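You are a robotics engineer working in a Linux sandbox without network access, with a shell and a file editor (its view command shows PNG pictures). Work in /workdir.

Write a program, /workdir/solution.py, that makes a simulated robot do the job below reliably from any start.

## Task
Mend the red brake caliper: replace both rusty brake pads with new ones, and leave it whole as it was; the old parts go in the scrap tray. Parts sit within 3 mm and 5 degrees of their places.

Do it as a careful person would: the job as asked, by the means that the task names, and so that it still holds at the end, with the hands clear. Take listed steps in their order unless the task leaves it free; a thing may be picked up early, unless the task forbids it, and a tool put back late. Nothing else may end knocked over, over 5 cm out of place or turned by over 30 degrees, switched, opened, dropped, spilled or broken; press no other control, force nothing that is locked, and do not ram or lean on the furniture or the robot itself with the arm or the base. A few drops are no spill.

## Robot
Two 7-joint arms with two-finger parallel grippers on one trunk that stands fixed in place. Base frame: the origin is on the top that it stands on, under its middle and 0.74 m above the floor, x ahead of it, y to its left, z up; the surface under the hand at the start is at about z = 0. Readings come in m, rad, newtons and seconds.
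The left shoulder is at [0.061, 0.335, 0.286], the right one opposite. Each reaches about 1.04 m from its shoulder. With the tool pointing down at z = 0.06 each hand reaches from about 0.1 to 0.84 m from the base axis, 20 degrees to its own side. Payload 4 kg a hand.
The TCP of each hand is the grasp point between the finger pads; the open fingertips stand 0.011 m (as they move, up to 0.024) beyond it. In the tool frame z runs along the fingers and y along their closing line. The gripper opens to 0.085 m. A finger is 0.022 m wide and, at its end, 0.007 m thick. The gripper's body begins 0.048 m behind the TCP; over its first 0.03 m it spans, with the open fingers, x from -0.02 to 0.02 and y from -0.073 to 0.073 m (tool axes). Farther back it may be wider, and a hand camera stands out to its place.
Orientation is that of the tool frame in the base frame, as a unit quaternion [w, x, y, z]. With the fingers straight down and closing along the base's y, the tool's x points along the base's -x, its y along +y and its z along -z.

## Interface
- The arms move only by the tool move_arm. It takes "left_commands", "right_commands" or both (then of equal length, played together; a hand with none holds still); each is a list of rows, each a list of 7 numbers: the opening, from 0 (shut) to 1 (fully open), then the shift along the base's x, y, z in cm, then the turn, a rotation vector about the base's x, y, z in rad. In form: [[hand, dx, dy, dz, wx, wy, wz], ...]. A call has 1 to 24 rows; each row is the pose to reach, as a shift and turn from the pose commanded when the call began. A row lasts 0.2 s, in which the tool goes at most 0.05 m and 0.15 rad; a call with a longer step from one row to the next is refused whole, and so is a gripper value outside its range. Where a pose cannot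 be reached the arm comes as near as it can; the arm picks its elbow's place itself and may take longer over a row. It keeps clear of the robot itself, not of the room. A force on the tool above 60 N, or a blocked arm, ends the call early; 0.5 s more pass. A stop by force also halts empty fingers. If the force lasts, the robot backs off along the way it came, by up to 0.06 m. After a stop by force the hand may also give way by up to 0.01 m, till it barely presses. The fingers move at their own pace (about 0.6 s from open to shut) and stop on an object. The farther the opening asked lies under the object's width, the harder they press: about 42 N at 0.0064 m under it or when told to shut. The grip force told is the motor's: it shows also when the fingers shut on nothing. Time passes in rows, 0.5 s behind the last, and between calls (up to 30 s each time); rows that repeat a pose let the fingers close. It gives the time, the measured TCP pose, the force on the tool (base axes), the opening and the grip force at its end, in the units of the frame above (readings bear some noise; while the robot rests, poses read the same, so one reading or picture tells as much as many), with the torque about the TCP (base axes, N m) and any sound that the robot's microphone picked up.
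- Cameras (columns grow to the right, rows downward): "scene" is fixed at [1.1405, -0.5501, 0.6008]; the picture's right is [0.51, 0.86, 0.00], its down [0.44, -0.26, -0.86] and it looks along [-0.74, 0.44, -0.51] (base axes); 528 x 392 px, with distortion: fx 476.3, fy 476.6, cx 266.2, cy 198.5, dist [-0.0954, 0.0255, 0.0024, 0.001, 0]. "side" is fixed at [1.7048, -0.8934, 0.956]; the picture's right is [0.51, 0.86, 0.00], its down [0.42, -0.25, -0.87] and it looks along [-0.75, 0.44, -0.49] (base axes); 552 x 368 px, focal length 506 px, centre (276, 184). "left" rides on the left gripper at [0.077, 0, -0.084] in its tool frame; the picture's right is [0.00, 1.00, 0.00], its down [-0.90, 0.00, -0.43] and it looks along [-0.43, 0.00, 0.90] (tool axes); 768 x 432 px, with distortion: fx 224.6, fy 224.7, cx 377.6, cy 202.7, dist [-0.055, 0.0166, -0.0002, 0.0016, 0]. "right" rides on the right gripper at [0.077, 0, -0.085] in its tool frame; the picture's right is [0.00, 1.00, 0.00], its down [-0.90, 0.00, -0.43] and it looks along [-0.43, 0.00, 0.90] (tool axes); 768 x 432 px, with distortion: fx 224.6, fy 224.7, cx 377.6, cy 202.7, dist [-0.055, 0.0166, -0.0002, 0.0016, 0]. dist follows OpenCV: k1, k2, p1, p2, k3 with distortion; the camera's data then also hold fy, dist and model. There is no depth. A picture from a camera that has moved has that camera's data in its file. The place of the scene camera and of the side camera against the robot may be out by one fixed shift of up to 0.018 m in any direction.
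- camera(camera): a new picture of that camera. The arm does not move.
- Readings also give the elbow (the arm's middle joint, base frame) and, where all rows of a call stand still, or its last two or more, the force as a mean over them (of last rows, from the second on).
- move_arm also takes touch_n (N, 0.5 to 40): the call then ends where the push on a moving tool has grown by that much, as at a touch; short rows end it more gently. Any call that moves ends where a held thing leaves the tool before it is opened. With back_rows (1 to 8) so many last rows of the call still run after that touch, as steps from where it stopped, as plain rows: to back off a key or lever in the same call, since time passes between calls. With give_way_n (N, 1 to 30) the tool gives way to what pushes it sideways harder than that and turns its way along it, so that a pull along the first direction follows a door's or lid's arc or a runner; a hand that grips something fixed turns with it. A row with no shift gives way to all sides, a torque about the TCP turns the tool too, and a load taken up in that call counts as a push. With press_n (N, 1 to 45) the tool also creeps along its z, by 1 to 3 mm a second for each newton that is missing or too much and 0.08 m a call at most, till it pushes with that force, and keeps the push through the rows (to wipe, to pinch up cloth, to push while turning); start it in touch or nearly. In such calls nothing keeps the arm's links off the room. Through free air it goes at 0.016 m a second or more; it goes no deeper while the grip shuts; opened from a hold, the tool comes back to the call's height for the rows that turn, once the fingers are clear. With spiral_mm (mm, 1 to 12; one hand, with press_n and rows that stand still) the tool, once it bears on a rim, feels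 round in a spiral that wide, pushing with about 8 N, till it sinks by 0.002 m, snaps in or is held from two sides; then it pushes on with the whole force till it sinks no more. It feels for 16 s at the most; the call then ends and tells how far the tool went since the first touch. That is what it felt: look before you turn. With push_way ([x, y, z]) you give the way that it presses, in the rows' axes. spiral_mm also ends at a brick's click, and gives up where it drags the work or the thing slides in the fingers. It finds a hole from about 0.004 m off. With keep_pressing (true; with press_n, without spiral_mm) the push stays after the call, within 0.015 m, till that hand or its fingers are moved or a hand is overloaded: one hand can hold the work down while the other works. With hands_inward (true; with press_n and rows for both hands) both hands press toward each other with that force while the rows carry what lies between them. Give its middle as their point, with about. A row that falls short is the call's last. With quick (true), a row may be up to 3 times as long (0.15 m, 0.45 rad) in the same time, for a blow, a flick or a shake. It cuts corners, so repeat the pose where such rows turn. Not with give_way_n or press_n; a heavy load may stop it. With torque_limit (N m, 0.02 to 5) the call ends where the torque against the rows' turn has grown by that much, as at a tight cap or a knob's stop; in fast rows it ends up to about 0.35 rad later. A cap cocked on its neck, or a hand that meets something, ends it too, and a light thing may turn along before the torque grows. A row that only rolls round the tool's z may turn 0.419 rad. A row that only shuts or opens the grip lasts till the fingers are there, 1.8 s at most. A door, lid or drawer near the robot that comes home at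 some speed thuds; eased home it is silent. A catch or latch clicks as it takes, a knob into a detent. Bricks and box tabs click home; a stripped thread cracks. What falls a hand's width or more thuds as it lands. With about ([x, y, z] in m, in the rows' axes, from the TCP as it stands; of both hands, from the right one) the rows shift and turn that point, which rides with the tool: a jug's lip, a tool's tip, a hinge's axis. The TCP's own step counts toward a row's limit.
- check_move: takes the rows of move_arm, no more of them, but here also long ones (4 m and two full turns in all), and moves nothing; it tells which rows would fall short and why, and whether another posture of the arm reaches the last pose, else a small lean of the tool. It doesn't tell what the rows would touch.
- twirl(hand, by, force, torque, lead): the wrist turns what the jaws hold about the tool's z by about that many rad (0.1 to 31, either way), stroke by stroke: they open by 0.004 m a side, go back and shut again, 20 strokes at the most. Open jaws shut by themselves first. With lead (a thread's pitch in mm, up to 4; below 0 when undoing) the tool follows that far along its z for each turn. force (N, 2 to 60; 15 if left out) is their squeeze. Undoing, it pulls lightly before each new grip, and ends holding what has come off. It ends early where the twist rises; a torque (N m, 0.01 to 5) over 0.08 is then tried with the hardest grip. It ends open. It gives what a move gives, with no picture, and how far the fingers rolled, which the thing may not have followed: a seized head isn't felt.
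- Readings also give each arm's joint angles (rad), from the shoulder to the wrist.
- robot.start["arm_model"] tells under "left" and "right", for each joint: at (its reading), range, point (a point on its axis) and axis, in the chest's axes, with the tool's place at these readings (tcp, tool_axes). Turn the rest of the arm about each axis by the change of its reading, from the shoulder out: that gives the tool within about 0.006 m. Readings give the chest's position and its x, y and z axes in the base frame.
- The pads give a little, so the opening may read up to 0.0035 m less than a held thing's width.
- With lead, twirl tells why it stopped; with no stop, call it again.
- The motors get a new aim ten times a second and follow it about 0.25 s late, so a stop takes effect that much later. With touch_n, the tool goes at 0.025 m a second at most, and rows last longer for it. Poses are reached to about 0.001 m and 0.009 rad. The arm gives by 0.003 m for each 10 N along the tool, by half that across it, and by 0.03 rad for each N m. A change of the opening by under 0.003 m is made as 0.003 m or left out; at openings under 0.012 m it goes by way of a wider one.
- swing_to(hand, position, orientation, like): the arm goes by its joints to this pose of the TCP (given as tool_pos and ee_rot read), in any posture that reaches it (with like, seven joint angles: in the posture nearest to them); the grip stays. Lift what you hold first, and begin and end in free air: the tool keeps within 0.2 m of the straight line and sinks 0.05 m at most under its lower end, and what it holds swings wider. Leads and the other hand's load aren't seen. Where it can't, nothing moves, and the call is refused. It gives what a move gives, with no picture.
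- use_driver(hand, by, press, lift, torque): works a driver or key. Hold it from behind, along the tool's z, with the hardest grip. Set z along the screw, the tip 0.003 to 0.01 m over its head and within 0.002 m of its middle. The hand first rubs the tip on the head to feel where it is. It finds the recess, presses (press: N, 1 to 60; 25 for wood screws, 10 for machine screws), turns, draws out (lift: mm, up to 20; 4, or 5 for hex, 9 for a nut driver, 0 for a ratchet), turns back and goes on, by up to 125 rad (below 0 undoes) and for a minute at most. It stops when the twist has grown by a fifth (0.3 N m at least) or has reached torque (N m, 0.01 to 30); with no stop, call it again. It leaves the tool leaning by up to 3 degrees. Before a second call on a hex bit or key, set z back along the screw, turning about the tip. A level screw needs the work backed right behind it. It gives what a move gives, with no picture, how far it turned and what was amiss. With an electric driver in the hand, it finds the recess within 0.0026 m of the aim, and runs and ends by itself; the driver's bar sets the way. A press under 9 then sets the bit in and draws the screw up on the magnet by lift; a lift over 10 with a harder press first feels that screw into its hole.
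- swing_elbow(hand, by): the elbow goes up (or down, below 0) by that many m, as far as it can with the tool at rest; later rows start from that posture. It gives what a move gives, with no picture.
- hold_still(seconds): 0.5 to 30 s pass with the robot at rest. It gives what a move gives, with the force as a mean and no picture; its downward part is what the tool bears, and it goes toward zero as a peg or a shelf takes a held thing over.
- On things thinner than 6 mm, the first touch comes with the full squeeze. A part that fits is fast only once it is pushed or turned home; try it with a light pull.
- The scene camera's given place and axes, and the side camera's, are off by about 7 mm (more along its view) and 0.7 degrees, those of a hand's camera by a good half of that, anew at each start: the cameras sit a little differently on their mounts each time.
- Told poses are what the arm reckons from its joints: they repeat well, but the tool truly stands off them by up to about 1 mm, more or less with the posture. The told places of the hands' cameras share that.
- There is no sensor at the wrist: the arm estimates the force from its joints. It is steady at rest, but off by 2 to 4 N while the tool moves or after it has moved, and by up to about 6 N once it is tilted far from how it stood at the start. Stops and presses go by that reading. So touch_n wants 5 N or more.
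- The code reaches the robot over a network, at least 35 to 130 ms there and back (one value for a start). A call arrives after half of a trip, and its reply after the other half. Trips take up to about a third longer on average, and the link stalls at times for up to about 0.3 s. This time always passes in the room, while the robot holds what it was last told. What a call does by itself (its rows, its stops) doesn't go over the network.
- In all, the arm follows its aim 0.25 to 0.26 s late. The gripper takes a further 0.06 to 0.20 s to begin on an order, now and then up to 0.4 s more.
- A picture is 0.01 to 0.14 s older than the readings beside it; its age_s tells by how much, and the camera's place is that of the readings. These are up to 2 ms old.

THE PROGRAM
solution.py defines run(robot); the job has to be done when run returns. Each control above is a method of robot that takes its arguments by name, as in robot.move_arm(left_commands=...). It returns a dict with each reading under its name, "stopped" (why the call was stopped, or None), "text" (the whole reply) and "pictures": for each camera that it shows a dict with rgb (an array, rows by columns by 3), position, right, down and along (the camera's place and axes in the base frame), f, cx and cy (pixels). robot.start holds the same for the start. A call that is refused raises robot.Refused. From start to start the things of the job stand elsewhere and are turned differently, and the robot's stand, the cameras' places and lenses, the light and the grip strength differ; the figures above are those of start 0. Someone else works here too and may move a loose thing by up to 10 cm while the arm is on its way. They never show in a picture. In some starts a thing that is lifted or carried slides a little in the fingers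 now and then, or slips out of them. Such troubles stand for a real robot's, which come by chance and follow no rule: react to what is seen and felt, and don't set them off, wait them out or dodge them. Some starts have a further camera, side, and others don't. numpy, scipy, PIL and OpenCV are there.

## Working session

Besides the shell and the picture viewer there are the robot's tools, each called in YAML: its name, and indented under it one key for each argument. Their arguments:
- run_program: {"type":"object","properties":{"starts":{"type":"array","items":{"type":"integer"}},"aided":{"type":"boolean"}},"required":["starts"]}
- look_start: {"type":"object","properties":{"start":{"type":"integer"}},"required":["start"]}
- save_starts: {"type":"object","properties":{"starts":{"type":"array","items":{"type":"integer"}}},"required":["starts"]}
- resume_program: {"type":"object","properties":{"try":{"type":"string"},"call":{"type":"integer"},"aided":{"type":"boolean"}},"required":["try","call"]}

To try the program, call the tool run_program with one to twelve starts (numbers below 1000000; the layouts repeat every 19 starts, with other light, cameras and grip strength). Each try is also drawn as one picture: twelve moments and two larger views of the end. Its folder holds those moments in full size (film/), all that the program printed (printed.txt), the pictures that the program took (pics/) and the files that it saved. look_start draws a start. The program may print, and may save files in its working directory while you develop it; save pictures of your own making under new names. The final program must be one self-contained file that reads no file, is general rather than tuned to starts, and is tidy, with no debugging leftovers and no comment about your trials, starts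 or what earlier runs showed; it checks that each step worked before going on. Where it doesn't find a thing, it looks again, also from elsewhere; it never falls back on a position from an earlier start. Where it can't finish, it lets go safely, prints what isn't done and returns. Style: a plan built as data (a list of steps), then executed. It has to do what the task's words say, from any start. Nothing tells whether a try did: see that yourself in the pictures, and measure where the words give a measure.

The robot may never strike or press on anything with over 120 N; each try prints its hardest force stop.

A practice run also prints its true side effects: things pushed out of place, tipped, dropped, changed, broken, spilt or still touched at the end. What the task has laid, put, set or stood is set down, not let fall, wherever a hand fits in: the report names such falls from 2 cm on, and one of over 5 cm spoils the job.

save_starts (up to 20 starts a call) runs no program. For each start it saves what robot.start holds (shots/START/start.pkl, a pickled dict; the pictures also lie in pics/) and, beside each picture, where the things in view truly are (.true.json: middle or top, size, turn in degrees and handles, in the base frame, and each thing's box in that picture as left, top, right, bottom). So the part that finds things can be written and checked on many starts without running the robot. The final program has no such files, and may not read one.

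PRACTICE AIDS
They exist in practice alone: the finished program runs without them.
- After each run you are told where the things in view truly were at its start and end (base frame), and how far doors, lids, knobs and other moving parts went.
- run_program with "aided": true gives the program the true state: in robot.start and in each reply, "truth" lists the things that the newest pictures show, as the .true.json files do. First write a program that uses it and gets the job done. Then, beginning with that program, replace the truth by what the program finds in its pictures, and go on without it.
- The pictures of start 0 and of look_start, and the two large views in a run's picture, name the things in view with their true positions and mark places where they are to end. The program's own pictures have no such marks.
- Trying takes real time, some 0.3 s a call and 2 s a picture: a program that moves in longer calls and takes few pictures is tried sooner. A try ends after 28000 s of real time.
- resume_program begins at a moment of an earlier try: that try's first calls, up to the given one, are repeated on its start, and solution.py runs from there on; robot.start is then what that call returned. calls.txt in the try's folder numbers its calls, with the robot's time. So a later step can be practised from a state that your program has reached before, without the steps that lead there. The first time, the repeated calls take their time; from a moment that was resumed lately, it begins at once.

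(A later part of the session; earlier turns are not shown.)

```bash
cd /workdir && cat src/b_models.py src/c_vision.py
```

```text
# --------------------------------------------------------------------------------------- shapes

class Solid:
    """A convex piece of one colour. Only a crisp one is modelled well enough to fit its outline."""

    def __init__(self, colour, *points, crisp=True):
        hull = ConvexHull(np.vstack(points))
        self.colour, self.crisp, self.area = colour, crisp, hull.area
        self.points = hull.points[hull.vertices]
        self.planes = np.unique(hull.equations.round(4), axis=0)
        self.facets, self.normals = hull.points[hull.simplices], hull.equations[:, :3]

    def moved(self, pose):
        return Solid(self.colour, apply(pose, self.points), crisp=self.crisp)


def box(x, y, z):
    return np.array(list(itertools.product(x, y, z)), float)


def prism(axis, ends, outline):
    return np.vstack([np.insert(np.array(outline, float), axis, end, 1) for end in ends])


def ring(centre, radius, count=16):
    angles = np.arange(count) * 2 * np.pi / count
    return np.c_[np.cos(angles), np.sin(angles)] * radius + centre


def lathe(axis, centre, *profile):
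    return np.vstack([prism(axis, [height], ring(centre, radius)) for height, radius in profile])


def rounded(first, second, radius):
    """The outline of a rectangle with round corners."""
    inner = [(min(side) + radius, max(side) - radius) for side in (first, second)]
    return np.vstack([ring(corner, radius) for corner in itertools.product(*inner)])


def both(half):
    return -half, half


SIDES = (-1, 1)
PIN_Y, PIN_Z = 27.5, 96
PIN_SLOPE = 1.73


def caliper_shape():
    arc = np.linspace(0.25, np.pi - 0.25, 16)
    flank = [(s * y, z) for s in SIDES for y, z in ((59, 69.6), (63.5, 64), (63.5, 41), (59, 34.6))]
    solids = [Solid("slate", box(both(85.9), both(85.9), (0, 6))),
              Solid("dark", box(both(26), both(45), (6, 40)), crisp=False),
              Solid("steel", prism(0, both(10), np.c_[82 * np.cos(arc), 82 * np.sin(arc) - 13]), crisp=False),
              Solid("dark", lathe(2, (0, 49), (78, 5), (97, 4)), crisp=False)]
    for s in SIDES:
        solids += [Solid("red", prism(0, both(26.3), rounded((s * 38.9, s * 62.7), (45, 78.2), 1.5))),
                   Solid("red", prism(0, (s * 26.7, s * 46.3), flank)),
                   Solid("red", lathe(0, (0, 50.6), (s * 40, 19.4), (s * 58.6, 19.4), (s * 61.6, 16.4)))]
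        for t in SIDES:
            boss = [*ring((t * PIN_Y, PIN_Z), 8.2), (t * 16, 69), (t * 38, 69)]
            solids += [Solid("red", prism(0, (s * 26.4, s * 38.9), boss)),
                       Solid("steel", lathe(2, (s * 73, t * 73), (6, 6), (10, 4)), crisp=False),
                       Solid("dark", lathe(0, (t * 49, 55), (s * 44, 6), (s * 51, 6)), crisp=False)]
    return solids


def pad_shape(colour, thickness):
    """The origin is the middle of the back's lower edge; x runs to the lining and z to the ears."""
    solids = [Solid(colour, prism(0, (0, 5), rounded(both(38), (0, 48), 3))),
              Solid("dark", box((5, thickness), both(35.5), (1, 43)))]
    for s in SIDES:
        solids += [Solid(colour, box((0, 5), (s * 8.2, s * 35.5), (45, 51))),
                   Solid(colour, prism(0, (0, 5), rounded((s * 19, s * 35.5), (45, 65), 3)))]
    return solids


def pin_shape():
    """The origin is the middle and x runs to the head. The flanks mirror the bench, so only a core shows."""
    solids = []
    for radius, profile in (3, ((-52, 1.5), (-47.5, 3), (38, 3))), (5.5, ((37.5, 5.5), (51.5, 5.5))):
        whole = lathe(0, (0, 0), *profile)
        solids += [Solid("steel", whole * (1, 0.7, 0.45) + (0, 0, 0.5 * radius)),
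                   Solid("mirror", whole * (1, 0.1, 0.5) - (0, 0, 0.5 * radius), crisp=False)]
    return solids


def clip_shape():
    """The origin is the middle; the bar runs along y, with its slots downward and the tab on top."""
    solids = [Solid("gold", box(both(3), both(10), (-1, 17))),
              Solid("gold", box(both(1.15), both(36), (-8.5, -1))),
              Solid("gold", box(both(1.15), both(24.6), (-17, -8)))]
    return solids + [Solid("gold", box(both(1.15), (s * 30.4, s * 36), (-17, -8))) for s in SIDES]


def spring_shape():
    """The origin lies under the knob, level with the feet; the short arm runs along x."""
    solids = [Solid("steel", box(both(28.5), both(7), (4.5, 6.5))),
              Solid("steel", box(both(8), both(34), (6.5, 8.5))),
              Solid("steel", box(both(7), both(7), (6, 22.5)))]
    for s in SIDES:
        solids += [Solid("steel", box(both(8), (s * 33.5, s * 35.5), (7, 14))),
                   Solid("steel", box(both(8), (s * 33.5, s * 35.5), (0, 7)), crisp=False)]
    return solids


def rack_shape():
    return [Solid("pale", prism(2, (0, 17.5), rounded(both(62.5), both(46.5), 3))),
            *(Solid("slot", box((s * 21, s * 43), both(42), (17, 17.6)), crisp=False) for s in SIDES)]


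RACK_SLOTS = shift(-39.5, 0, 4), shift(24.5, 0, 4)


def body_shape(shoulders):
    """The robot's mast and the columns of its arms."""
    return [Solid("body", lathe(2, (0, 0), (0, 55), (110, 55)), crisp=False),
            Solid("body", lathe(2, (0, 0), (100, 25)), lathe(2, (-100, 0), (800, 25)), crisp=False),
            *(Solid("body", lathe(2, (x, y), (0, 95), (z + 60, 95)), crisp=False) for x, y, z in shoulders)]


def tray_shape():
    """The outside of the walls mirrors the bench, so the rim is the edge to go by."""
    outer = rounded(both(85), both(65), 10)
    solids = [Solid("pale", prism(2, (0, 3), outer * 0.97), crisp=False)]
    for axis, half in enumerate((85, 65)):
        for s in SIDES:
            wall = outer[s * outer[:, axis] > half - 4]
            solids += [Solid("steel", prism(2, (29, 30), wall)), Solid("wood", prism(2, (0, 29), wall), crisp=False),
                       Solid("steel", prism(2, (0, 29), wall * 0.98), crisp=False)]
    return solids


def fingertip(opening):
    """How far the fingertips stand beyond the tool's centre point."""
    return np.interp(opening, [20, 40, 60, 71, 85], [24.3, 22.6, 19.3, 16.5, 11])


def hand_shape(opening):
    tip, solids = fingertip(opening), [Solid("hand", box(both(38), both(40), (-80, -55)), crisp=False)]
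    for s in SIDES:
        y = s * opening / 2
        solids += [Solid("hand", box(both(11), (y, y + s * 7), (tip - 38, tip)), crisp=False),
                   Solid("hand", box(both(12), (y + s * 5, y + s * 12), [tip - 8]),
                         box(both(20), (y + s * 2, y + s * 32), [tip - 40]),
                         box(both(20), (s * 10, s * 73), (-60, -48)), crisp=False)]
    return solids


def surface(solids, spacing):
    """Points spread over the outside of the solids, their normals and colours, and the area of each."""
    random, points, normals, colours = np.random.default_rng(0), [], [], []
    for solid in solids:
        a, b, c = np.moveaxis(solid.facets, 1, 0)
        areas = np.cumsum(norm(np.cross(b - a, c - a), axis=1) / 2)
        facet = np.searchsorted(areas, np.arange(spacing ** 2 / 2, areas[-1], spacing ** 2))
        spots = np.einsum("ij,ijk->ik", random.dirichlet([1, 1, 1], len(facet)), solid.facets[facet])
        above = spots + 0.3 * solid.normals[facet]
        bare = np.all([(above @ other.planes[:, :3].T + other.planes[:, 3]).max(1) > 0 for other in solids], 0)
        points.append(spots[bare])
        normals.append(solid.normals[facet][bare])
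        colours += [solid.colour] * bare.sum()
    return np.float32(np.vstack(points)), np.float32(np.vstack(normals)), np.array(colours), spacing ** 2


class Thing:
    """A rigid thing and where it is believed to be; the pose is None while that is unknown."""

    def __init__(self, name, solids, pose=None):
        self.name, self.solids, self.pose = name, solids, pose
        self.corners = np.vstack([solid.points for solid in solids])
        self.middle = (self.corners.min(0) + self.corners.max(0)) / 2
        self.radius = norm(self.corners - self.middle, axis=1).max()

    @cached_property
    def skin(self):
        return surface(self.solids, np.sqrt(sum(solid.area for solid in self.solids) / 700))

    @property
    def centre(self):
        return apply(self.pose, self.middle)


# --------------------------------------------------------------------------------------- vision

# Redness, blueness and brightness (logarithms, against the bench's wood): middle and tolerance.
PALETTE = {
    "wood": ((0, 0, 0), (0.09, 0.14, 1.2)),
    "red": ((0.85, 0.2, -0.7), (0.5, 0.35, 1.6)),
    "blue": ((-0.7, 0.9, -0.6), (0.45, 0.45, 1.4)),
    "rust": ((0.2, 0.08, -0.75), (0.18, 0.14, 0.9)),
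    "gold": ((0.05, -0.55, -0.2), (0.3, 0.36, 1.8)),
    "slate": ((-0.3, 0.4, -0.6), (0.12, 0.13, 1.0)),
    "steel": ((-0.2, 0.29, 0.15), (0.14, 0.17, 1.3)),
    "pale": ((-0.2, 0.27, 0.25), (0.12, 0.15, 0.7)),
    "dark": ((-0.17, 0.26, -1.1), (0.16, 0.18, 1.0)),
}
UNEXPLAINED = 0.4

# How far a thing may shift along and turn about each axis in a fit.
FLAT = np.array([1, 1, 0, 0, 0, 0.02])
FREE = np.array([1, 1, 1, 0.02, 0.02, 0.02])
SLACK = np.array([0.5, 0.5, 0.5, 0.004, 0.004, 0.004])
ALONG = np.array([1, 0, 0, 0, 0, 0])


def tones(rgb):
    red, green, blue = np.moveaxis(np.log(np.maximum(rgb, 0) + 6), -1, 0)
    return np.stack([red - green, blue - green, green], -1)


def likeness(tone, colour):
    middle, tolerance = np.float32(PALETTE[colour])
    return 1 / (1 + (((tone - middle) / tolerance) ** 2).sum(-1) ** 2)


def cast(things, origin, rays):
    """For each ray, the colour of the first solid that it meets and how many ray lengths away."""
    colour, depth = np.full(len(rays), "", "U8"), np.full(len(rays), np.inf)
    for thing in things:
        start, ways = apply(inv(thing.pose), origin), rays @ thing.pose[:3, :3]
        near = np.flatnonzero(norm(np.cross(ways, thing.middle - start), axis=1) < thing.radius * norm(ways, axis=1))
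        for solid in thing.solids if len(near) else ():
            slope = ways[near] @ solid.planes[:, :3].T + 1e-12
            reach = -(solid.planes[:, :3] @ start + solid.planes[:, 3]) / slope
            enter = np.where(slope < 0, reach, -np.inf).max(1)
            hit = (0 < enter) & (enter < np.where(slope > 0, reach, np.inf).min(1)) & (enter < depth[near])
            colour[near[hit]], depth[near[hit]] = solid.colour, enter[hit]
    return colour, depth


class View:
    """One picture without its distortion, with the pose of the camera that took it."""

    def __init__(self, picture, hand=None):
        self.focal = np.array([picture["f"], picture.get("fy", picture["f"])])
        self.centre = np.array([picture["cx"], picture["cy"]])
        self.size = np.array(picture["rgb"].shape[1::-1])
        matrix = np.vstack([np.c_[np.diag(self.focal), self.centre], [0, 0, 1]])
        maps = cv2.initUndistortRectifyMap(matrix, np.array(picture.get("dist", np.zeros(5)), float), None, matrix,
                                           self.size.tolist(), cv2.CV_32F)
        self.rgb = cv2.remap(picture["rgb"], *maps, cv2.INTER_CUBIC, borderMode=cv2.BORDER_REPLICATE).astype(np.float32)
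        axes = Rotation.from_matrix(np.c_[picture["right"], picture["down"], picture["along"]]).as_matrix()
        self.pose = frame(axes, 1000 * np.array(picture["position"]))
        self.fingers = [Thing("hand", hand_shape(hand.width), hand.pose)] if hand else []
        self.tones = tones(cv2.GaussianBlur(self.rgb, (0, 0), 0.6))

    def wood(self):
        """The tone of the bench: the commonest among the warm ones."""
        tone = self.tones[::4, ::4].reshape(-1, 3)
        tone = tone[(tone[:, 0] < 0.45) & (tone[:, 1] > -0.6) & (tone[:, 2] > 4)]
        warmth = tone[:, 0] - tone[:, 1]
        wood = np.median(tone[warmth > np.percentile(warmth, 85)], 0)
        for _ in range(3):
            wood = np.median(tone[likeness(tone - wood, "wood") > 0.5], 0)
        return wood

    def project(self, points):
        """The pixels of points, and their depths."""
        local = apply(inv(self.pose), points)
        return local[..., :2] / np.maximum(local[..., 2:], 1) * self.focal + self.centre, local[..., 2]

    def shows(self, pixels, border=0):
        return np.all((pixels >= border) & (pixels <= self.size - 1 - border), -1)

    def rays(self, pixels):
        return np.c_[(pixels - self.centre) / self.focal, np.ones(len(pixels))] @ self.pose[:3, :3].T

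    def cast(self, things, pixels):
        return cast([*things, *self.fingers], self.pose[:3, 3], self.rays(pixels))

    def outline(self, thing, others):
        """Points on the thing's visible borders: their places, pixels, outward normals and colours."""
        found = []
        for solid in thing.solids:
            points = apply(thing.pose, solid.points)
            pixels, depth = self.project(points)
            if not solid.crisp or depth.min() < 20:
                continue
            first = cv2.convexHull(pixels.astype(np.float32), returnPoints=False).ravel()
            second = np.roll(first, -1)
            ways = pixels[second] - pixels[first]
            marks = np.r_[0, np.cumsum(norm(ways, axis=1))]
            spots = np.arange(1, marks[-1], max(2, marks[-1] / 150))
            edge = np.searchsorted(marks, spots) - 1
            share = ((spots - marks[edge]) / np.diff(marks)[edge])[:, None]
            found.append((points[first[edge]] * (1 - share) + points[second[edge]] * share,
                          ways[edge, ::-1] * [1, -1] / np.diff(marks)[edge, None],
                          np.full(len(edge), solid.colour, "U8")))
        if not found:
            return (), (), (), ()
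        points, normals, own = map(np.concatenate, zip(*found))
        pixels, depth = self.project(points)
        probes = pixels + np.array([-2, -0.4, 0.6, 2.5])[:, None, None] * normals
        colour, far = (a.reshape(4, -1) for a in self.cast([thing, *others], probes.reshape(-1, 2)))
        keep = (self.shows(pixels, 8) & (colour[:2] == own).all(0) & (far[1] > depth - 12)
                & ((colour[2:] != own) & (colour[2:] != "hand") & (far[2:] > depth - 3)).all(0))
        return points[keep], pixels[keep], normals[keep], own[keep]

    def edges(self, pixels, normals, colours, reach):
        """How far along each normal the nearest edge lies that has the colour inside, and how clear it is."""
        steps = np.arange(-reach - 1, reach + 1.01, 0.5)
        line = pixels[:, None] + normals[:, None] * steps[:, None]
        profile = sum(cv2.remap(self.rgb, (line + side * normals[:, None, ::-1] * [-1, 1]).astype(np.float32), None,
                                cv2.INTER_CUBIC) for side in (-1, 0, 1)) / 3
        change = norm(profile[:, 2:] - profile[:, :-2], axis=2)
        before, here, after = change[:, :-2], change[:, 1:-1], change[:, 2:]
        tone = cv2.remap(self.tones, line.astype(np.float32), None, cv2.INTER_LINEAR)
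        own = sum(likeness(tone, colour) * (colours == colour)[:, None] for colour in set(colours))
        merit = (np.minimum(here, 40) * (here >= np.maximum(before, after)) * (own[:, :-4] > own[:, 4:] - 0.1)
                 * np.exp(-1.4 * (steps[2:-2] / reach) ** 2))
        best = np.arange(len(pixels)), merit.argmax(1)
        before, here, after = before[best], here[best], after[best]
        return (steps[2:-2][best[1]] + 0.25 * (before - after) / np.minimum(before - 2 * here + after, -1e-6),
                np.minimum(here / 25, 1) * (merit[best] > 3))


def refine(thing, views, others, pivot, spread, lens_spread=(0,) * 6, reaches=(4, 3, 2, 2)):
    """Moves the thing till its outline lies on the pictures' edges.

    It may shift along and turn about the pivot's axes by about spread; with lens_spread, the camera
    moves on its mount too. Gives the share of the outline that lies on edges, and the camera's move.
    """
    scale, total = np.r_[spread, lens_spread].astype(float), np.zeros(12)
    start, cameras, fit = thing.pose, [view.pose for view in views], 0
    for reach in reaches:
        rows = []
        for view in views:
            points, pixels, normals, colours = view.outline(thing, others)
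            if len(points):
                seen, held = apply(inv(view.pose), points), apply(inv(pivot), points)
                slope = normals * view.focal / seen[:, 2:]
                slope = np.c_[slope, -(slope * seen[:, :2]).sum(1) / seen[:, 2]]
                turned = slope @ view.pose[:3, :3].T @ pivot[:3, :3]
                rows.append(np.c_[turned, np.cross(held, turned), -slope, -np.cross(seen, slope),
                                  np.transpose(view.edges(pixels, normals, colours, reach))])
        if not rows:
            break
        rows = np.vstack(rows)
        slopes, offsets, trust, step = rows[:, :12] * scale, rows[:, 12], rows[:, 13], np.zeros(12)
        for _ in range(8):
            weights = trust / (1 + ((offsets - slopes @ step) / max(0.7, reach / 3)) ** 2) ** 2
            step = np.linalg.solve(slopes.T * weights @ slopes + np.eye(12), slopes.T * weights @ offsets - total)
        total += step
        fit = np.mean(trust * (np.abs(offsets - slopes @ step) < 1))
        thing.pose = pivot @ nudge((total * scale)[:6]) @ inv(pivot) @ start
        for view, camera in zip(views, cameras):
            view.pose = camera @ nudge((total * scale)[6:])
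    return fit, nudge((total * scale)[6:])


def best_fit(thing, views, others, starts, spread, axes=np.eye(3), reaches=(6, 4, 3, 2)):
    """Refines the thing from each of the starts, leaves it at the best result and gives that one's fit."""
    results = []
    for start in starts:
        thing.pose = start
        fit, _ = refine(thing, views, others, frame(axes, thing.centre), spread, reaches=reaches)
        results.append((fit, thing.pose))
    fit, thing.pose = max(results, key=lambda result: result[0])
    return fit


class Evidence:
    """How much better a thing at some pose explains one view than the scene without it does."""

    def __init__(self, view, thing, others, places, margin, is_bare):
        self.view = view
        points, normals, colours, self.area = thing.skin
        coloured = np.isin(colours, list(PALETTE))
        self.points, self.normals = points[coloured], normals[coloured]
        self.matt = ~np.isin(colours[coloured], ("steel", "gold"))
        names, self.colours = np.unique(colours[coloured], return_inverse=True)
        pixels, depth = view.project(places)
        pad = (thing.radius + margin) * 1.4 * view.focal / np.maximum(depth, 30)[:, None]
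        self.low = np.clip((pixels - pad).min(0), 0, view.size - 2).astype(int)
        high = np.clip((pixels + pad).max(0), self.low + 1, view.size).astype(int)
        self.stride = int(np.sqrt(np.prod(high - self.low) / 90000)) + 1
        grid = np.stack(np.meshgrid(*map(np.arange, self.low, high, [self.stride] * 2)), -1)
        tone, pixels = view.tones[grid[..., 1], grid[..., 0]], grid.reshape(-1, 2)
        expected, depth = view.cast(others, pixels)
        rays, origin = view.rays(pixels), view.pose[:3, 3]
        bench = -origin[2] / np.minimum(rays[:, 2], -1e-3)
        if is_bare:
            expected[(expected == "") & is_bare(origin + rays * bench[:, None], origin)] = "wood"
        expected, self.depth = expected.reshape(grid.shape[:2]), np.minimum(depth, bench).reshape(grid.shape[:2])
        explained = np.float32(np.where(np.isin(expected, list(PALETTE)) | (not is_bare), UNEXPLAINED, 1))
        for colour in set(expected.ravel()) & set(PALETTE):
            near = cv2.dilate(np.uint8(expected == colour), np.ones((5, 5) if self.stride == 1 else (3, 3))) > 0
            explained[near] = np.maximum(likeness(tone[near], colour), explained[near])
        self.match = np.array([likeness(tone, name) for name in names])
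        self.gain = self.match - explained
        self.surprise = self.gain[list(names).index(thing.solids[0].colour)]

    def hints(self, count):
        """Points of the known scene in front of which the thing's main colour shows unexpectedly, each with its ray."""
        smooth = np.minimum(cv2.blur(self.surprise, (2, 2)), self.surprise)
        totals = np.cumsum(np.maximum(smooth - 0.15, 0).astype(float) ** 2)
        cells = np.searchsorted(totals, totals[-1] * np.arange(0.5, count) / count) if totals[-1] else []
        row, column = np.unravel_index(np.int32(cells), self.depth.shape)
        rays = self.view.rays(np.c_[column, row] * self.stride + self.low)
        return np.c_[self.view.pose[:3, 3] + rays * self.depth[row, column, None], rays / rays[:, 2:]]

    def weigh(self, poses):
        """For each pose, in pixels: the gain, the area of the right colour, and the area in sight.

        Shiny faces do not count where they mirror the bench.
        """
        relative = (inv(self.view.pose) @ poses).astype(np.float32)
        seen = apply(relative, self.points)
        facing = -np.einsum("nij,nij->ni", seen, self.normals @ np.swapaxes(relative[:, :3, :3], 1, 2))
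        depth = np.maximum(seen[..., 2], 20)
        pixels = seen[..., :2] / depth[..., None] * self.view.focal + self.view.centre
        cells = np.rint((pixels - self.low) / self.stride)
        column, row = np.moveaxis(np.clip(cells, 0, np.array(self.depth.shape[::-1]) - 1).astype(int), -1, 0)
        visible = (column == cells[..., 0]) & (row == cells[..., 1]) & (depth < self.depth[row, column] + 3)
        visible &= self.matt | (seen @ self.view.pose[2, :3] + 2 * facing * (poses[:, 2, :3] @ self.normals.T) > 0)
        area = np.maximum(facing, 0) * visible * self.area * self.view.focal.prod() / depth ** 3
        return np.stack([(area * self.gain[self.colours, row, column]).sum(1),
                         (area * self.match[self.colours, row, column]).sum(1), area.sum(1)], -1)


def search(thing, views, others, guesses, axes, spread, is_bare=None):
    """Moves the thing to the pose near one of the guesses that explains the views best.

    It may shift along and turn about the axes by about spread. Gives the gain for each pixel that the
    thing covers, and the share of those that have the right colour.
    """
    guesses, random = np.array(guesses), np.random.default_rng(0)
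    places = apply(guesses, thing.middle[None])[:, 0]
    evidence = [Evidence(view, thing, others, places, 3 * max(spread[:3]), is_bare) for view in views]

    def weigh(poses):
        batches = np.array_split(poses, len(poses) // 1000 + 1)
        return np.vstack([sum((e.weigh(batch) for e in evidence), np.zeros((len(batch), 3))) for batch in batches])

    best = guesses[np.argsort(-weigh(guesses)[:, 0])[:24]]
    for round_ in range(12 if np.any(spread) else 0):
        tries = max(30, 160 // len(best))
        steps = random.normal(size=(len(best), tries, 2, 3)) * np.reshape(spread, (2, 3)) * 0.78 ** round_ @ axes.T
        steps[:, 0] = 0
        turns = Rotation.from_rotvec(steps[:, :, 1].reshape(-1, 3)).as_matrix().reshape(len(best), tries, 3, 3)
        poses = np.repeat(best[:, None], tries, 1)
        poses[..., :3, :3] = turns @ poses[..., :3, :3]
        poses[..., :3, 3] += steps[:, :, 0] + (best[:, None, :3, :3] - poses[..., :3, :3]) @ thing.middle
        gains = weigh(poses.reshape(-1, 4, 4))[:, 0].reshape(len(best), tries)
        order = np.argsort(-gains.max(1))[:max(2, int(len(best) * 0.75))]
        best = poses[order, gains.argmax(1)[order]]
    thing.pose = best[0]
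    gain, match, area = weigh(best[:1])[0]
    return gain / (area + 30), match / (area + 30)
```

run_program:
  starts: [1000,1001,1002,1003,1004,1005,1006,1007,1008,1009]
  aided: false

```text
start 1000: the program ran to its end; ended at 1384 s after 735 calls; force stops 0; side effects: none; picture: runs/041_start1000/film.png
truly, at the start (base frame, m): new brake pad middle [0.802, 0.155, 0.036], turned 180.0 degrees; new brake pad middle [0.738, 0.155, 0.036], turned 180.0 degrees; cross spring middle [0.53, 0.135, 0.095], turned 180.0 degrees; pad pin middle [0.528, 0.162, 0.096], turned 88.0 degrees; pad pin middle [0.528, 0.108, 0.096], turned 88.0 degrees; pin clip middle [0.571, 0.135, 0.106], turned 180.0 degrees; rusty brake pad middle [0.552, 0.135, 0.072], turned 180.0 degrees; rusty brake pad middle [0.508, 0.135, 0.072], turned 0.0 degrees; scrap top [0.258, 0.23, 0.004], turned -176.0 degrees; leaflet middle [0.556, -0.139, 0.133], turned 177.0 degrees
truly, at the end (base frame, m): new brake pad middle [0.549, 0.135, 0.072], turned -180.0 degrees; new brake pad middle [0.511, 0.134, 0.072], turned 0.0 degrees; cross spring middle [0.53, 0.135, 0.095], turned 180.0 degrees; pad pin middle [0.528, 0.162, 0.096], turned -91.0 degrees; pad pin middle [0.528, 0.108, 0.096], turned -92.0 degrees; pin clip middle [0.571, 0.135, 0.106], turned -179.0 degrees; rusty brake pad middle [0.211, 0.217, 0.008], turned -168.0 degrees; rusty brake pad middle [0.288, 0.235, 0.008], turned 15.0 degrees; scrap top [0.258, 0.23, 0.004], turned -176.0 degrees; scrap tray middle [0.258, 0.23, 0.015], turned -176.0 degrees; leaflet middle [0.556, -0.139, 0.133], turned 177.0 degrees
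Both pads are replaced and the caliper is whole again.

start 1001: the program ran to its end; ended at 1176 s after 640 calls; force stops 0; side effects: none; picture: runs/041_start1001/film.png
truly, at the start (base frame, m): new brake pad middle [0.198, -0.155, 0.036], turned 0.0 degrees; new brake pad middle [0.262, -0.155, 0.036], turned 0.0 degrees; cross spring middle [0.47, -0.135, 0.095], turned 0.0 degrees; pad pin middle [0.472, -0.162, 0.096], turned -92.0 degrees; pad pin middle [0.472, -0.108, 0.096], turned -92.0 degrees; pin clip middle [0.429, -0.135, 0.106], turned 0.0 degrees; rusty brake pad middle [0.448, -0.135, 0.072], turned 0.0 degrees; rusty brake pad middle [0.492, -0.135, 0.072], turned 180.0 degrees; scrap top [0.738, -0.131, 0.004], turned -14.0 degrees; leaflet middle [0.474, 0.101, 0.133], turned 1.0 degrees
truly, at the end (base frame, m): new brake pad middle [0.489, -0.135, 0.072], turned 180.0 degrees; new brake pad middle [0.451, -0.135, 0.072], turned 0.0 degrees; cross spring middle [0.47, -0.135, 0.095], turned 0.0 degrees; pad pin middle [0.471, -0.162, 0.096], turned 91.0 degrees; pad pin middle [0.472, -0.108, 0.096], turned 91.0 degrees; pin clip middle [0.429, -0.135, 0.106], turned 0.0 degrees; rusty brake pad middle [0.706, -0.111, 0.008], turned -126.0 degrees; rusty brake pad middle [0.77, -0.14, 0.008], turned -126.0 degrees; scrap top [0.738, -0.131, 0.004], turned -14.0 degrees; leaflet middle [0.474, 0.101, 0.133], turned 1.0 degrees
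Both pads are replaced and the caliper is whole again.

start 1002: the program ran to its end; ended at 1270 s after 678 calls; force stops 0; side effects: none; picture: runs/041_start1002/film.png
truly, at the start (base frame, m): new brake pad middle [0.198, -0.155, 0.036], turned 0.0 degrees; new brake pad middle [0.262, -0.155, 0.036], turned 0.0 degrees; cross spring middle [0.47, -0.135, 0.095], turned 0.0 degrees; pad pin middle [0.472, -0.162, 0.096], turned -92.0 degrees; pad pin middle [0.472, -0.108, 0.096], turned -92.0 degrees; pin clip middle [0.429, -0.135, 0.106], turned 0.0 degrees; rusty brake pad middle [0.448, -0.135, 0.072], turned 0.0 degrees; rusty brake pad middle [0.492, -0.135, 0.072], turned 180.0 degrees; scrap top [0.678, -0.209, 0.004], turned -26.0 degrees; leaflet middle [0.4, 0.131, 0.133], turned -1.0 degrees; scrap tray middle [0.678, -0.209, 0.015], turned -26.0 degrees
truly, at the end (base frame, m): new brake pad middle [0.489, -0.135, 0.072], turned 180.0 degrees; new brake pad middle [0.451, -0.135, 0.072], turned 0.0 degrees; cross spring middle [0.47, -0.136, 0.095], turned 0.0 degrees; pad pin middle [0.471, -0.162, 0.096], turned 91.0 degrees; pad pin middle [0.472, -0.108, 0.096], turned -87.0 degrees; pin clip middle [0.429, -0.135, 0.106], turned 0.0 degrees; rusty brake pad middle [0.639, -0.213, 0.012], turned 19.0 degrees; rusty brake pad middle [0.709, -0.21, 0.008], turned 70.0 degrees; scrap top [0.675, -0.215, 0.004], turned -25.0 degrees; leaflet middle [0.4, 0.131, 0.133], turned -1.0 degrees; scrap tray middle [0.675, -0.215, 0.015], turned -25.0 degrees
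Both pads are replaced and the caliper is whole again.

start 1003: the program ran to its end; ended at 1718 s after 860 calls; force stops 0; side effects: none; picture: runs/041_start1003/film.png
truly, at the start (base frame, m): new brake pad middle [0.145, 0.202, 0.036], turned -90.0 degrees; new brake pad middle [0.145, 0.138, 0.036], turned -90.0 degrees; cross spring middle [0.165, -0.07, 0.095], turned -90.0 degrees; pad pin middle [0.138, -0.072, 0.096], turned 178.0 degrees; pad pin middle [0.192, -0.072, 0.096], turned 178.0 degrees; pin clip middle [0.165, -0.029, 0.106], turned -90.0 degrees; rusty brake pad middle [0.165, -0.048, 0.072], turned -90.0 degrees; rusty brake pad middle [0.165, -0.092, 0.072], turned 90.0 degrees; scrap top [0.22, -0.335, 0.004], turned -69.0 degrees; leaflet middle [0.418, 0.055, 0.133], turned -69.0 degrees; scrap tray middle [0.22, -0.335, 0.015], turned -69.0 degrees
truly, at the end (base frame, m): new brake pad middle [0.165, -0.051, 0.072], turned -90.0 degrees; new brake pad middle [0.165, -0.089, 0.072], turned 90.0 degrees; cross spring middle [0.165, -0.07, 0.095], turned -90.0 degrees; pad pin middle [0.138, -0.072, 0.096], turned 180.0 degrees; pad pin middle [0.192, -0.071, 0.096], turned -3.0 degrees; pin clip middle [0.165, -0.029, 0.106], turned -90.0 degrees; rusty brake pad middle [0.244, -0.367, 0.008], turned 127.0 degrees; rusty brake pad middle [0.187, -0.314, 0.008], turned -157.0 degrees; scrap top [0.22, -0.335, 0.004], turned -69.0 degrees; leaflet middle [0.418, 0.055, 0.133], turned -69.0 degrees
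Both pads are replaced and the caliper is whole again.

start 1004: the program ran to its end; ended at 1539 s after 790 calls; force stops 0; side effects: none; picture: runs/041_start1004/film.png
truly, at the start (base frame, m): new brake pad middle [0.802, 0.155, 0.036], turned 180.0 degrees; new brake pad middle [0.738, 0.155, 0.036], turned 180.0 degrees; cross spring middle [0.53, 0.135, 0.095], turned 180.0 degrees; pad pin middle [0.528, 0.162, 0.096], turned 88.0 degrees; pad pin middle [0.528, 0.108, 0.096], turned 88.0 degrees; pin clip middle [0.571, 0.135, 0.106], turned 180.0 degrees; rusty brake pad middle [0.552, 0.135, 0.072], turned 180.0 degrees; rusty brake pad middle [0.508, 0.135, 0.072], turned 0.0 degrees; scrap top [0.308, 0.218, 0.004], turned -164.0 degrees; leaflet middle [0.453, -0.174, 0.133], turned -168.0 degrees
truly, at the end (base frame, m): new brake pad middle [0.549, 0.134, 0.072], turned 180.0 degrees; new brake pad middle [0.511, 0.135, 0.072], turned 0.0 degrees; cross spring middle [0.53, 0.135, 0.095], turned 180.0 degrees; pad pin middle [0.528, 0.162, 0.096], turned -90.0 degrees; pad pin middle [0.528, 0.108, 0.096], turned -92.0 degrees; pin clip middle [0.571, 0.135, 0.106], turned -180.0 degrees; rusty brake pad middle [0.334, 0.237, 0.008], turned -160.0 degrees; rusty brake pad middle [0.274, 0.208, 0.008], turned -157.0 degrees; scrap top [0.308, 0.218, 0.004], turned -164.0 degrees; scrap tray middle [0.308, 0.218, 0.015], turned -164.0 degrees; leaflet middle [0.453, -0.174, 0.133], turned -168.0 degrees
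Both pads are replaced and the caliper is whole again.

start 1005: the program ran to its end; ended at 1385 s after 743 calls; force stops 0; side effects: none; picture: runs/041_start1005/film.png
truly, at the start (base frame, m): new brake pad middle [0.198, -0.155, 0.036], turned 0.0 degrees; new brake pad middle [0.262, -0.155, 0.036], turned 0.0 degrees; cross spring middle [0.47, -0.135, 0.095], turned 0.0 degrees; pad pin middle [0.472, -0.162, 0.096], turned -92.0 degrees; pad pin middle [0.472, -0.108, 0.096], turned -92.0 degrees; pin clip middle [0.429, -0.135, 0.106], turned 0.0 degrees; rusty brake pad middle [0.448, -0.135, 0.072], turned 0.0 degrees; rusty brake pad middle [0.492, -0.135, 0.072], turned 180.0 degrees; scrap top [0.686, -0.244, 0.004], turned -10.0 degrees; leaflet middle [0.566, 0.148, 0.133], turned 16.0 degrees
truly, at the end (base frame, m): new brake pad middle [0.489, -0.135, 0.072], turned 180.0 degrees; new brake pad middle [0.452, -0.135, 0.072], turned 0.0 degrees; cross spring middle [0.47, -0.135, 0.095], turned 0.0 degrees; pad pin middle [0.472, -0.162, 0.096], turned 90.0 degrees; pad pin middle [0.472, -0.108, 0.096], turned 90.0 degrees; pin clip middle [0.429, -0.135, 0.106], turned 0.0 degrees; rusty brake pad middle [0.732, -0.276, 0.008], turned 136.0 degrees; rusty brake pad middle [0.667, -0.247, 0.008], turned -41.0 degrees; scrap top [0.686, -0.251, 0.004], turned -8.0 degrees; leaflet middle [0.566, 0.148, 0.133], turned 16.0 degrees; scrap tray middle [0.686, -0.251, 0.015], turned -8.0 degrees
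Both pads are replaced and the caliper is whole again.

start 1006: the program ran to its end; ended at 1300 s after 696 calls; force stops 0; side effects: none; picture: runs/041_start1006/film.png
truly, at the start (base frame, m): new brake pad middle [0.802, 0.155, 0.036], turned 180.0 degrees; new brake pad middle [0.738, 0.155, 0.036], turned 180.0 degrees; cross spring middle [0.53, 0.135, 0.095], turned 180.0 degrees; pad pin middle [0.528, 0.162, 0.096], turned 88.0 degrees; pad pin middle [0.528, 0.108, 0.096], turned 88.0 degrees; pin clip middle [0.571, 0.135, 0.106], turned 180.0 degrees; rusty brake pad middle [0.552, 0.135, 0.072], turned 180.0 degrees; rusty brake pad middle [0.508, 0.135, 0.072], turned 0.0 degrees; scrap top [0.256, 0.256, 0.004], turned -154.0 degrees; leaflet middle [0.452, -0.143, 0.133], turned -169.0 degrees; scrap tray middle [0.256, 0.256, 0.015], turned -154.0 degrees
truly, at the end (base frame, m): new brake pad middle [0.549, 0.135, 0.072], turned -180.0 degrees; new brake pad middle [0.511, 0.136, 0.072], turned 0.0 degrees; cross spring middle [0.53, 0.136, 0.095], turned -180.0 degrees; pad pin middle [0.528, 0.162, 0.096], turned 88.0 degrees; pad pin middle [0.528, 0.108, 0.096], turned 90.0 degrees; pin clip middle [0.571, 0.135, 0.106], turned -180.0 degrees; rusty brake pad middle [0.226, 0.23, 0.011], turned 26.0 degrees; rusty brake pad middle [0.278, 0.282, 0.008], turned 48.0 degrees; scrap top [0.256, 0.256, 0.004], turned -154.0 degrees; leaflet middle [0.452, -0.143, 0.133], turned -169.0 degrees; scrap tray middle [0.256, 0.256, 0.015], turned -154.0 degrees
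Both pads are replaced and the caliper is whole again.

start 1007: the program ran to its end; ended at 1476 s after 795 calls; force stops 0; side effects: none; picture: runs/041_start1007/film.png
truly, at the start (base frame, m): new brake pad middle [0.198, -0.155, 0.036], turned 0.0 degrees; new brake pad middle [0.262, -0.155, 0.036], turned 0.0 degrees; cross spring middle [0.47, -0.135, 0.095], turned 0.0 degrees; pad pin middle [0.472, -0.162, 0.096], turned -92.0 degrees; pad pin middle [0.472, -0.108, 0.096], turned -92.0 degrees; pin clip middle [0.429, -0.135, 0.106], turned 0.0 degrees; rusty brake pad middle [0.448, -0.135, 0.072], turned 0.0 degrees; rusty brake pad middle [0.492, -0.135, 0.072], turned 180.0 degrees; scrap top [0.729, -0.093, 0.004], turned -26.0 degrees; leaflet middle [0.569, 0.152, 0.133], turned -4.0 degrees; scrap tray middle [0.729, -0.093, 0.015], turned -26.0 degrees
truly, at the end (base frame, m): new brake pad middle [0.489, -0.135, 0.072], turned -180.0 degrees; new brake pad middle [0.451, -0.135, 0.072], turned 0.0 degrees; cross spring middle [0.47, -0.135, 0.095], turned 0.0 degrees; pad pin middle [0.472, -0.162, 0.096], turned 90.0 degrees; pad pin middle [0.472, -0.108, 0.096], turned -90.0 degrees; pin clip middle [0.429, -0.135, 0.106], turned 0.0 degrees; rusty brake pad middle [0.768, -0.124, 0.008], turned 157.0 degrees; rusty brake pad middle [0.705, -0.075, 0.008], turned 57.0 degrees; scrap top [0.729, -0.093, 0.004], turned -26.0 degrees; leaflet middle [0.569, 0.152, 0.133], turned -4.0 degrees
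Both pads are replaced and the caliper is whole again.

start 1008: the program ran to its end; ended at 1662 s after 803 calls; force stops 0; side effects: none; picture: runs/041_start1008/film.png
truly, at the start (base frame, m): new brake pad middle [0.145, 0.202, 0.036], turned -90.0 degrees; new brake pad middle [0.145, 0.138, 0.036], turned -90.0 degrees; cross spring middle [0.165, -0.07, 0.095], turned -90.0 degrees; pad pin middle [0.138, -0.072, 0.096], turned 178.0 degrees; pad pin middle [0.192, -0.072, 0.096], turned 178.0 degrees; pin clip middle [0.165, -0.029, 0.106], turned -90.0 degrees; rusty brake pad middle [0.165, -0.048, 0.072], turned -90.0 degrees; rusty brake pad middle [0.165, -0.092, 0.072], turned 90.0 degrees; scrap top [0.224, -0.352, 0.004], turned -105.0 degrees; leaflet middle [0.43, 0.022, 0.133], turned -89.0 degrees; scrap tray middle [0.224, -0.352, 0.015], turned -105.0 degrees
truly, at the end (base frame, m): new brake pad middle [0.166, -0.051, 0.072], turned -90.0 degrees; new brake pad middle [0.165, -0.089, 0.072], turned 90.0 degrees; cross spring middle [0.164, -0.07, 0.095], turned -89.0 degrees; pad pin middle [0.138, -0.071, 0.096], turned 8.0 degrees; pad pin middle [0.192, -0.071, 0.096], turned 0.0 degrees; pin clip middle [0.165, -0.029, 0.106], turned -90.0 degrees; rusty brake pad middle [0.245, -0.317, 0.008], turned -106.0 degrees; rusty brake pad middle [0.208, -0.38, 0.008], turned 165.0 degrees; scrap top [0.224, -0.352, 0.004], turned -105.0 degrees; leaflet middle [0.43, 0.022, 0.133], turned -89.0 degrees
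Both pads are replaced and the caliper is whole again.

start 1009: the program ran to its end; ended at 1482 s after 723 calls; force stops 0; side effects: none; picture: runs/041_start1009/film.png
truly, at the start (base frame, m): new brake pad middle [0.198, -0.155, 0.036], turned 0.0 degrees; new brake pad middle [0.262, -0.155, 0.036], turned 0.0 degrees; cross spring middle [0.47, -0.135, 0.095], turned 0.0 degrees; pad pin middle [0.472, -0.162, 0.096], turned -92.0 degrees; pad pin middle [0.472, -0.108, 0.096], turned -92.0 degrees; pin clip middle [0.429, -0.135, 0.106], turned 0.0 degrees; rusty brake pad middle [0.448, -0.135, 0.072], turned 0.0 degrees; rusty brake pad middle [0.492, -0.135, 0.072], turned 180.0 degrees; scrap top [0.692, -0.103, 0.004], turned 31.0 degrees; leaflet middle [0.515, 0.154, 0.133], turned -9.0 degrees; scrap tray middle [0.692, -0.103, 0.015], turned 31.0 degrees
truly, at the end (base frame, m): new brake pad middle [0.489, -0.135, 0.072], turned 180.0 degrees; new brake pad middle [0.452, -0.135, 0.072], turned -1.0 degrees; cross spring middle [0.47, -0.135, 0.095], turned 0.0 degrees; pad pin middle [0.471, -0.162, 0.096], turned 90.0 degrees; pad pin middle [0.472, -0.108, 0.096], turned 90.0 degrees; pin clip middle [0.429, -0.135, 0.106], turned 0.0 degrees; rusty brake pad middle [0.672, -0.132, 0.008], turned 51.0 degrees; rusty brake pad middle [0.72, -0.086, 0.008], turned 39.0 degrees; scrap top [0.692, -0.103, 0.004], turned 31.0 degrees; leaflet middle [0.515, 0.154, 0.133], turned -9.0 degrees; scrap tray middle [0.692, -0.103, 0.015], turned 31.0 degrees
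Both pads are replaced and the caliper is whole again.
```

```bash
cd /workdir && cp solution.py dev/builds/solution_041.py && cp -r src dev/builds/src_041 && ls runs/041_start1000 && head -c 1500 runs/041_start1000/calls.txt && echo && for s in runs/041_start100*; do echo $s $(wc -l < $s/calls.txt) left:$(grep -c "left the tool" $s/calls.txt) thud:$(grep -ci "thud" $s/calls.txt) blocked:$(grep -ci "blocked" $s/calls.txt) snap:$(grep -ci "snap" $s/calls.txt); done
```

```text
calls.txt
film
film.png
pics
printed.txt
solution.py
1 1.3 s move_arm
2 2.1 s move_arm
3 2.2 s camera
4 10.0 s swing_to
5 18.2 s swing_to
6 22.9 s move_arm
7 23.9 s move_arm
8 23.9 s camera
9 28.6 s move_arm
10 29.6 s move_arm
11 29.7 s camera
12 34.5 s move_arm
13 36.1 s move_arm
14 36.2 s camera
15 47.2 s move_arm
16 51.8 s move_arm
17 54.2 s move_arm
18 54.3 s camera
19 58.2 s move_arm
20 58.3 s camera
21 62.1 s move_arm
22 62.2 s camera
23 66.0 s move_arm
24 66.1 s camera
25 74.6 s move_arm
26 74.7 s camera
27 79.1 s move_arm
28 79.2 s camera
29 88.6 s move_arm
30 89.6 s move_arm
31 90.4 s move_arm
32 91.2 s move_arm
33 93.7 s move_arm
34 95.3 s move_arm
35 96.1 s move_arm
36 96.9 s move_arm
37 97.7 s move_arm
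38 98.7 s move_arm
39 102.1 s move_arm
40 106.9 s move_arm
41 111.5 s move_arm
42 113.5 s move_arm
43 116.1 s move_arm
44 118.0 s move_arm
45 118.8 s move_arm
46 120.1 s move_arm
47 121.2 s move_arm
48 123.4 s move_arm
49 128.7 s move_arm
50 133.5 s move_arm
51 135.1 s move_arm
52 135.2 s camera
53 139.6 s move_arm
54 139.7 s camera
55 146.5 s move_arm
56 148.1 s move_arm
57 148.2 s camera
58 152.6 s move_arm
59 152.7 s camera
60 159.2 s move_arm
61 160.2 s move_arm
62 161.1 s move_arm
63 161.8 s move_arm
64 164.2 s move_arm
65 165.9 s move_arm
66 166.7 s move_arm
67 167.5 s move_arm
68 168.3 s move_arm
69 169.5 s move_arm
70 170.3 s move_arm
71 171.5 s move_arm
72 173.1 s move_arm
73 174.7 s move_arm
74 176.3 s move_arm
75 177.9 s move_arm
76 179.5 s move_arm
77 181.3 s move_arm
78 182.9 s move_arm
79 184.5 s move_ar
runs/041_start1000 735 left:0 thud:0 blocked:0 snap:0
runs/041_start1001 640 left:0 thud:0 blocked:0 snap:0
runs/041_start1002 678 left:0 thud:0 blocked:0 snap:0
runs/041_start1003 860 left:0 thud:0 blocked:0 snap:0
runs/041_start1004 790 left:0 thud:0 blocked:0 snap:0
runs/041_start1005 743 left:0 thud:0 blocked:0 snap:0
runs/041_start1006 696 left:0 thud:0 blocked:0 snap:0
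runs/041_start1007 795 left:0 thud:0 blocked:0 snap:0
runs/041_start1008 803 left:0 thud:0 blocked:0 snap:0
runs/041_start1009 723 left:0 thud:0 blocked:0 snap:0
```

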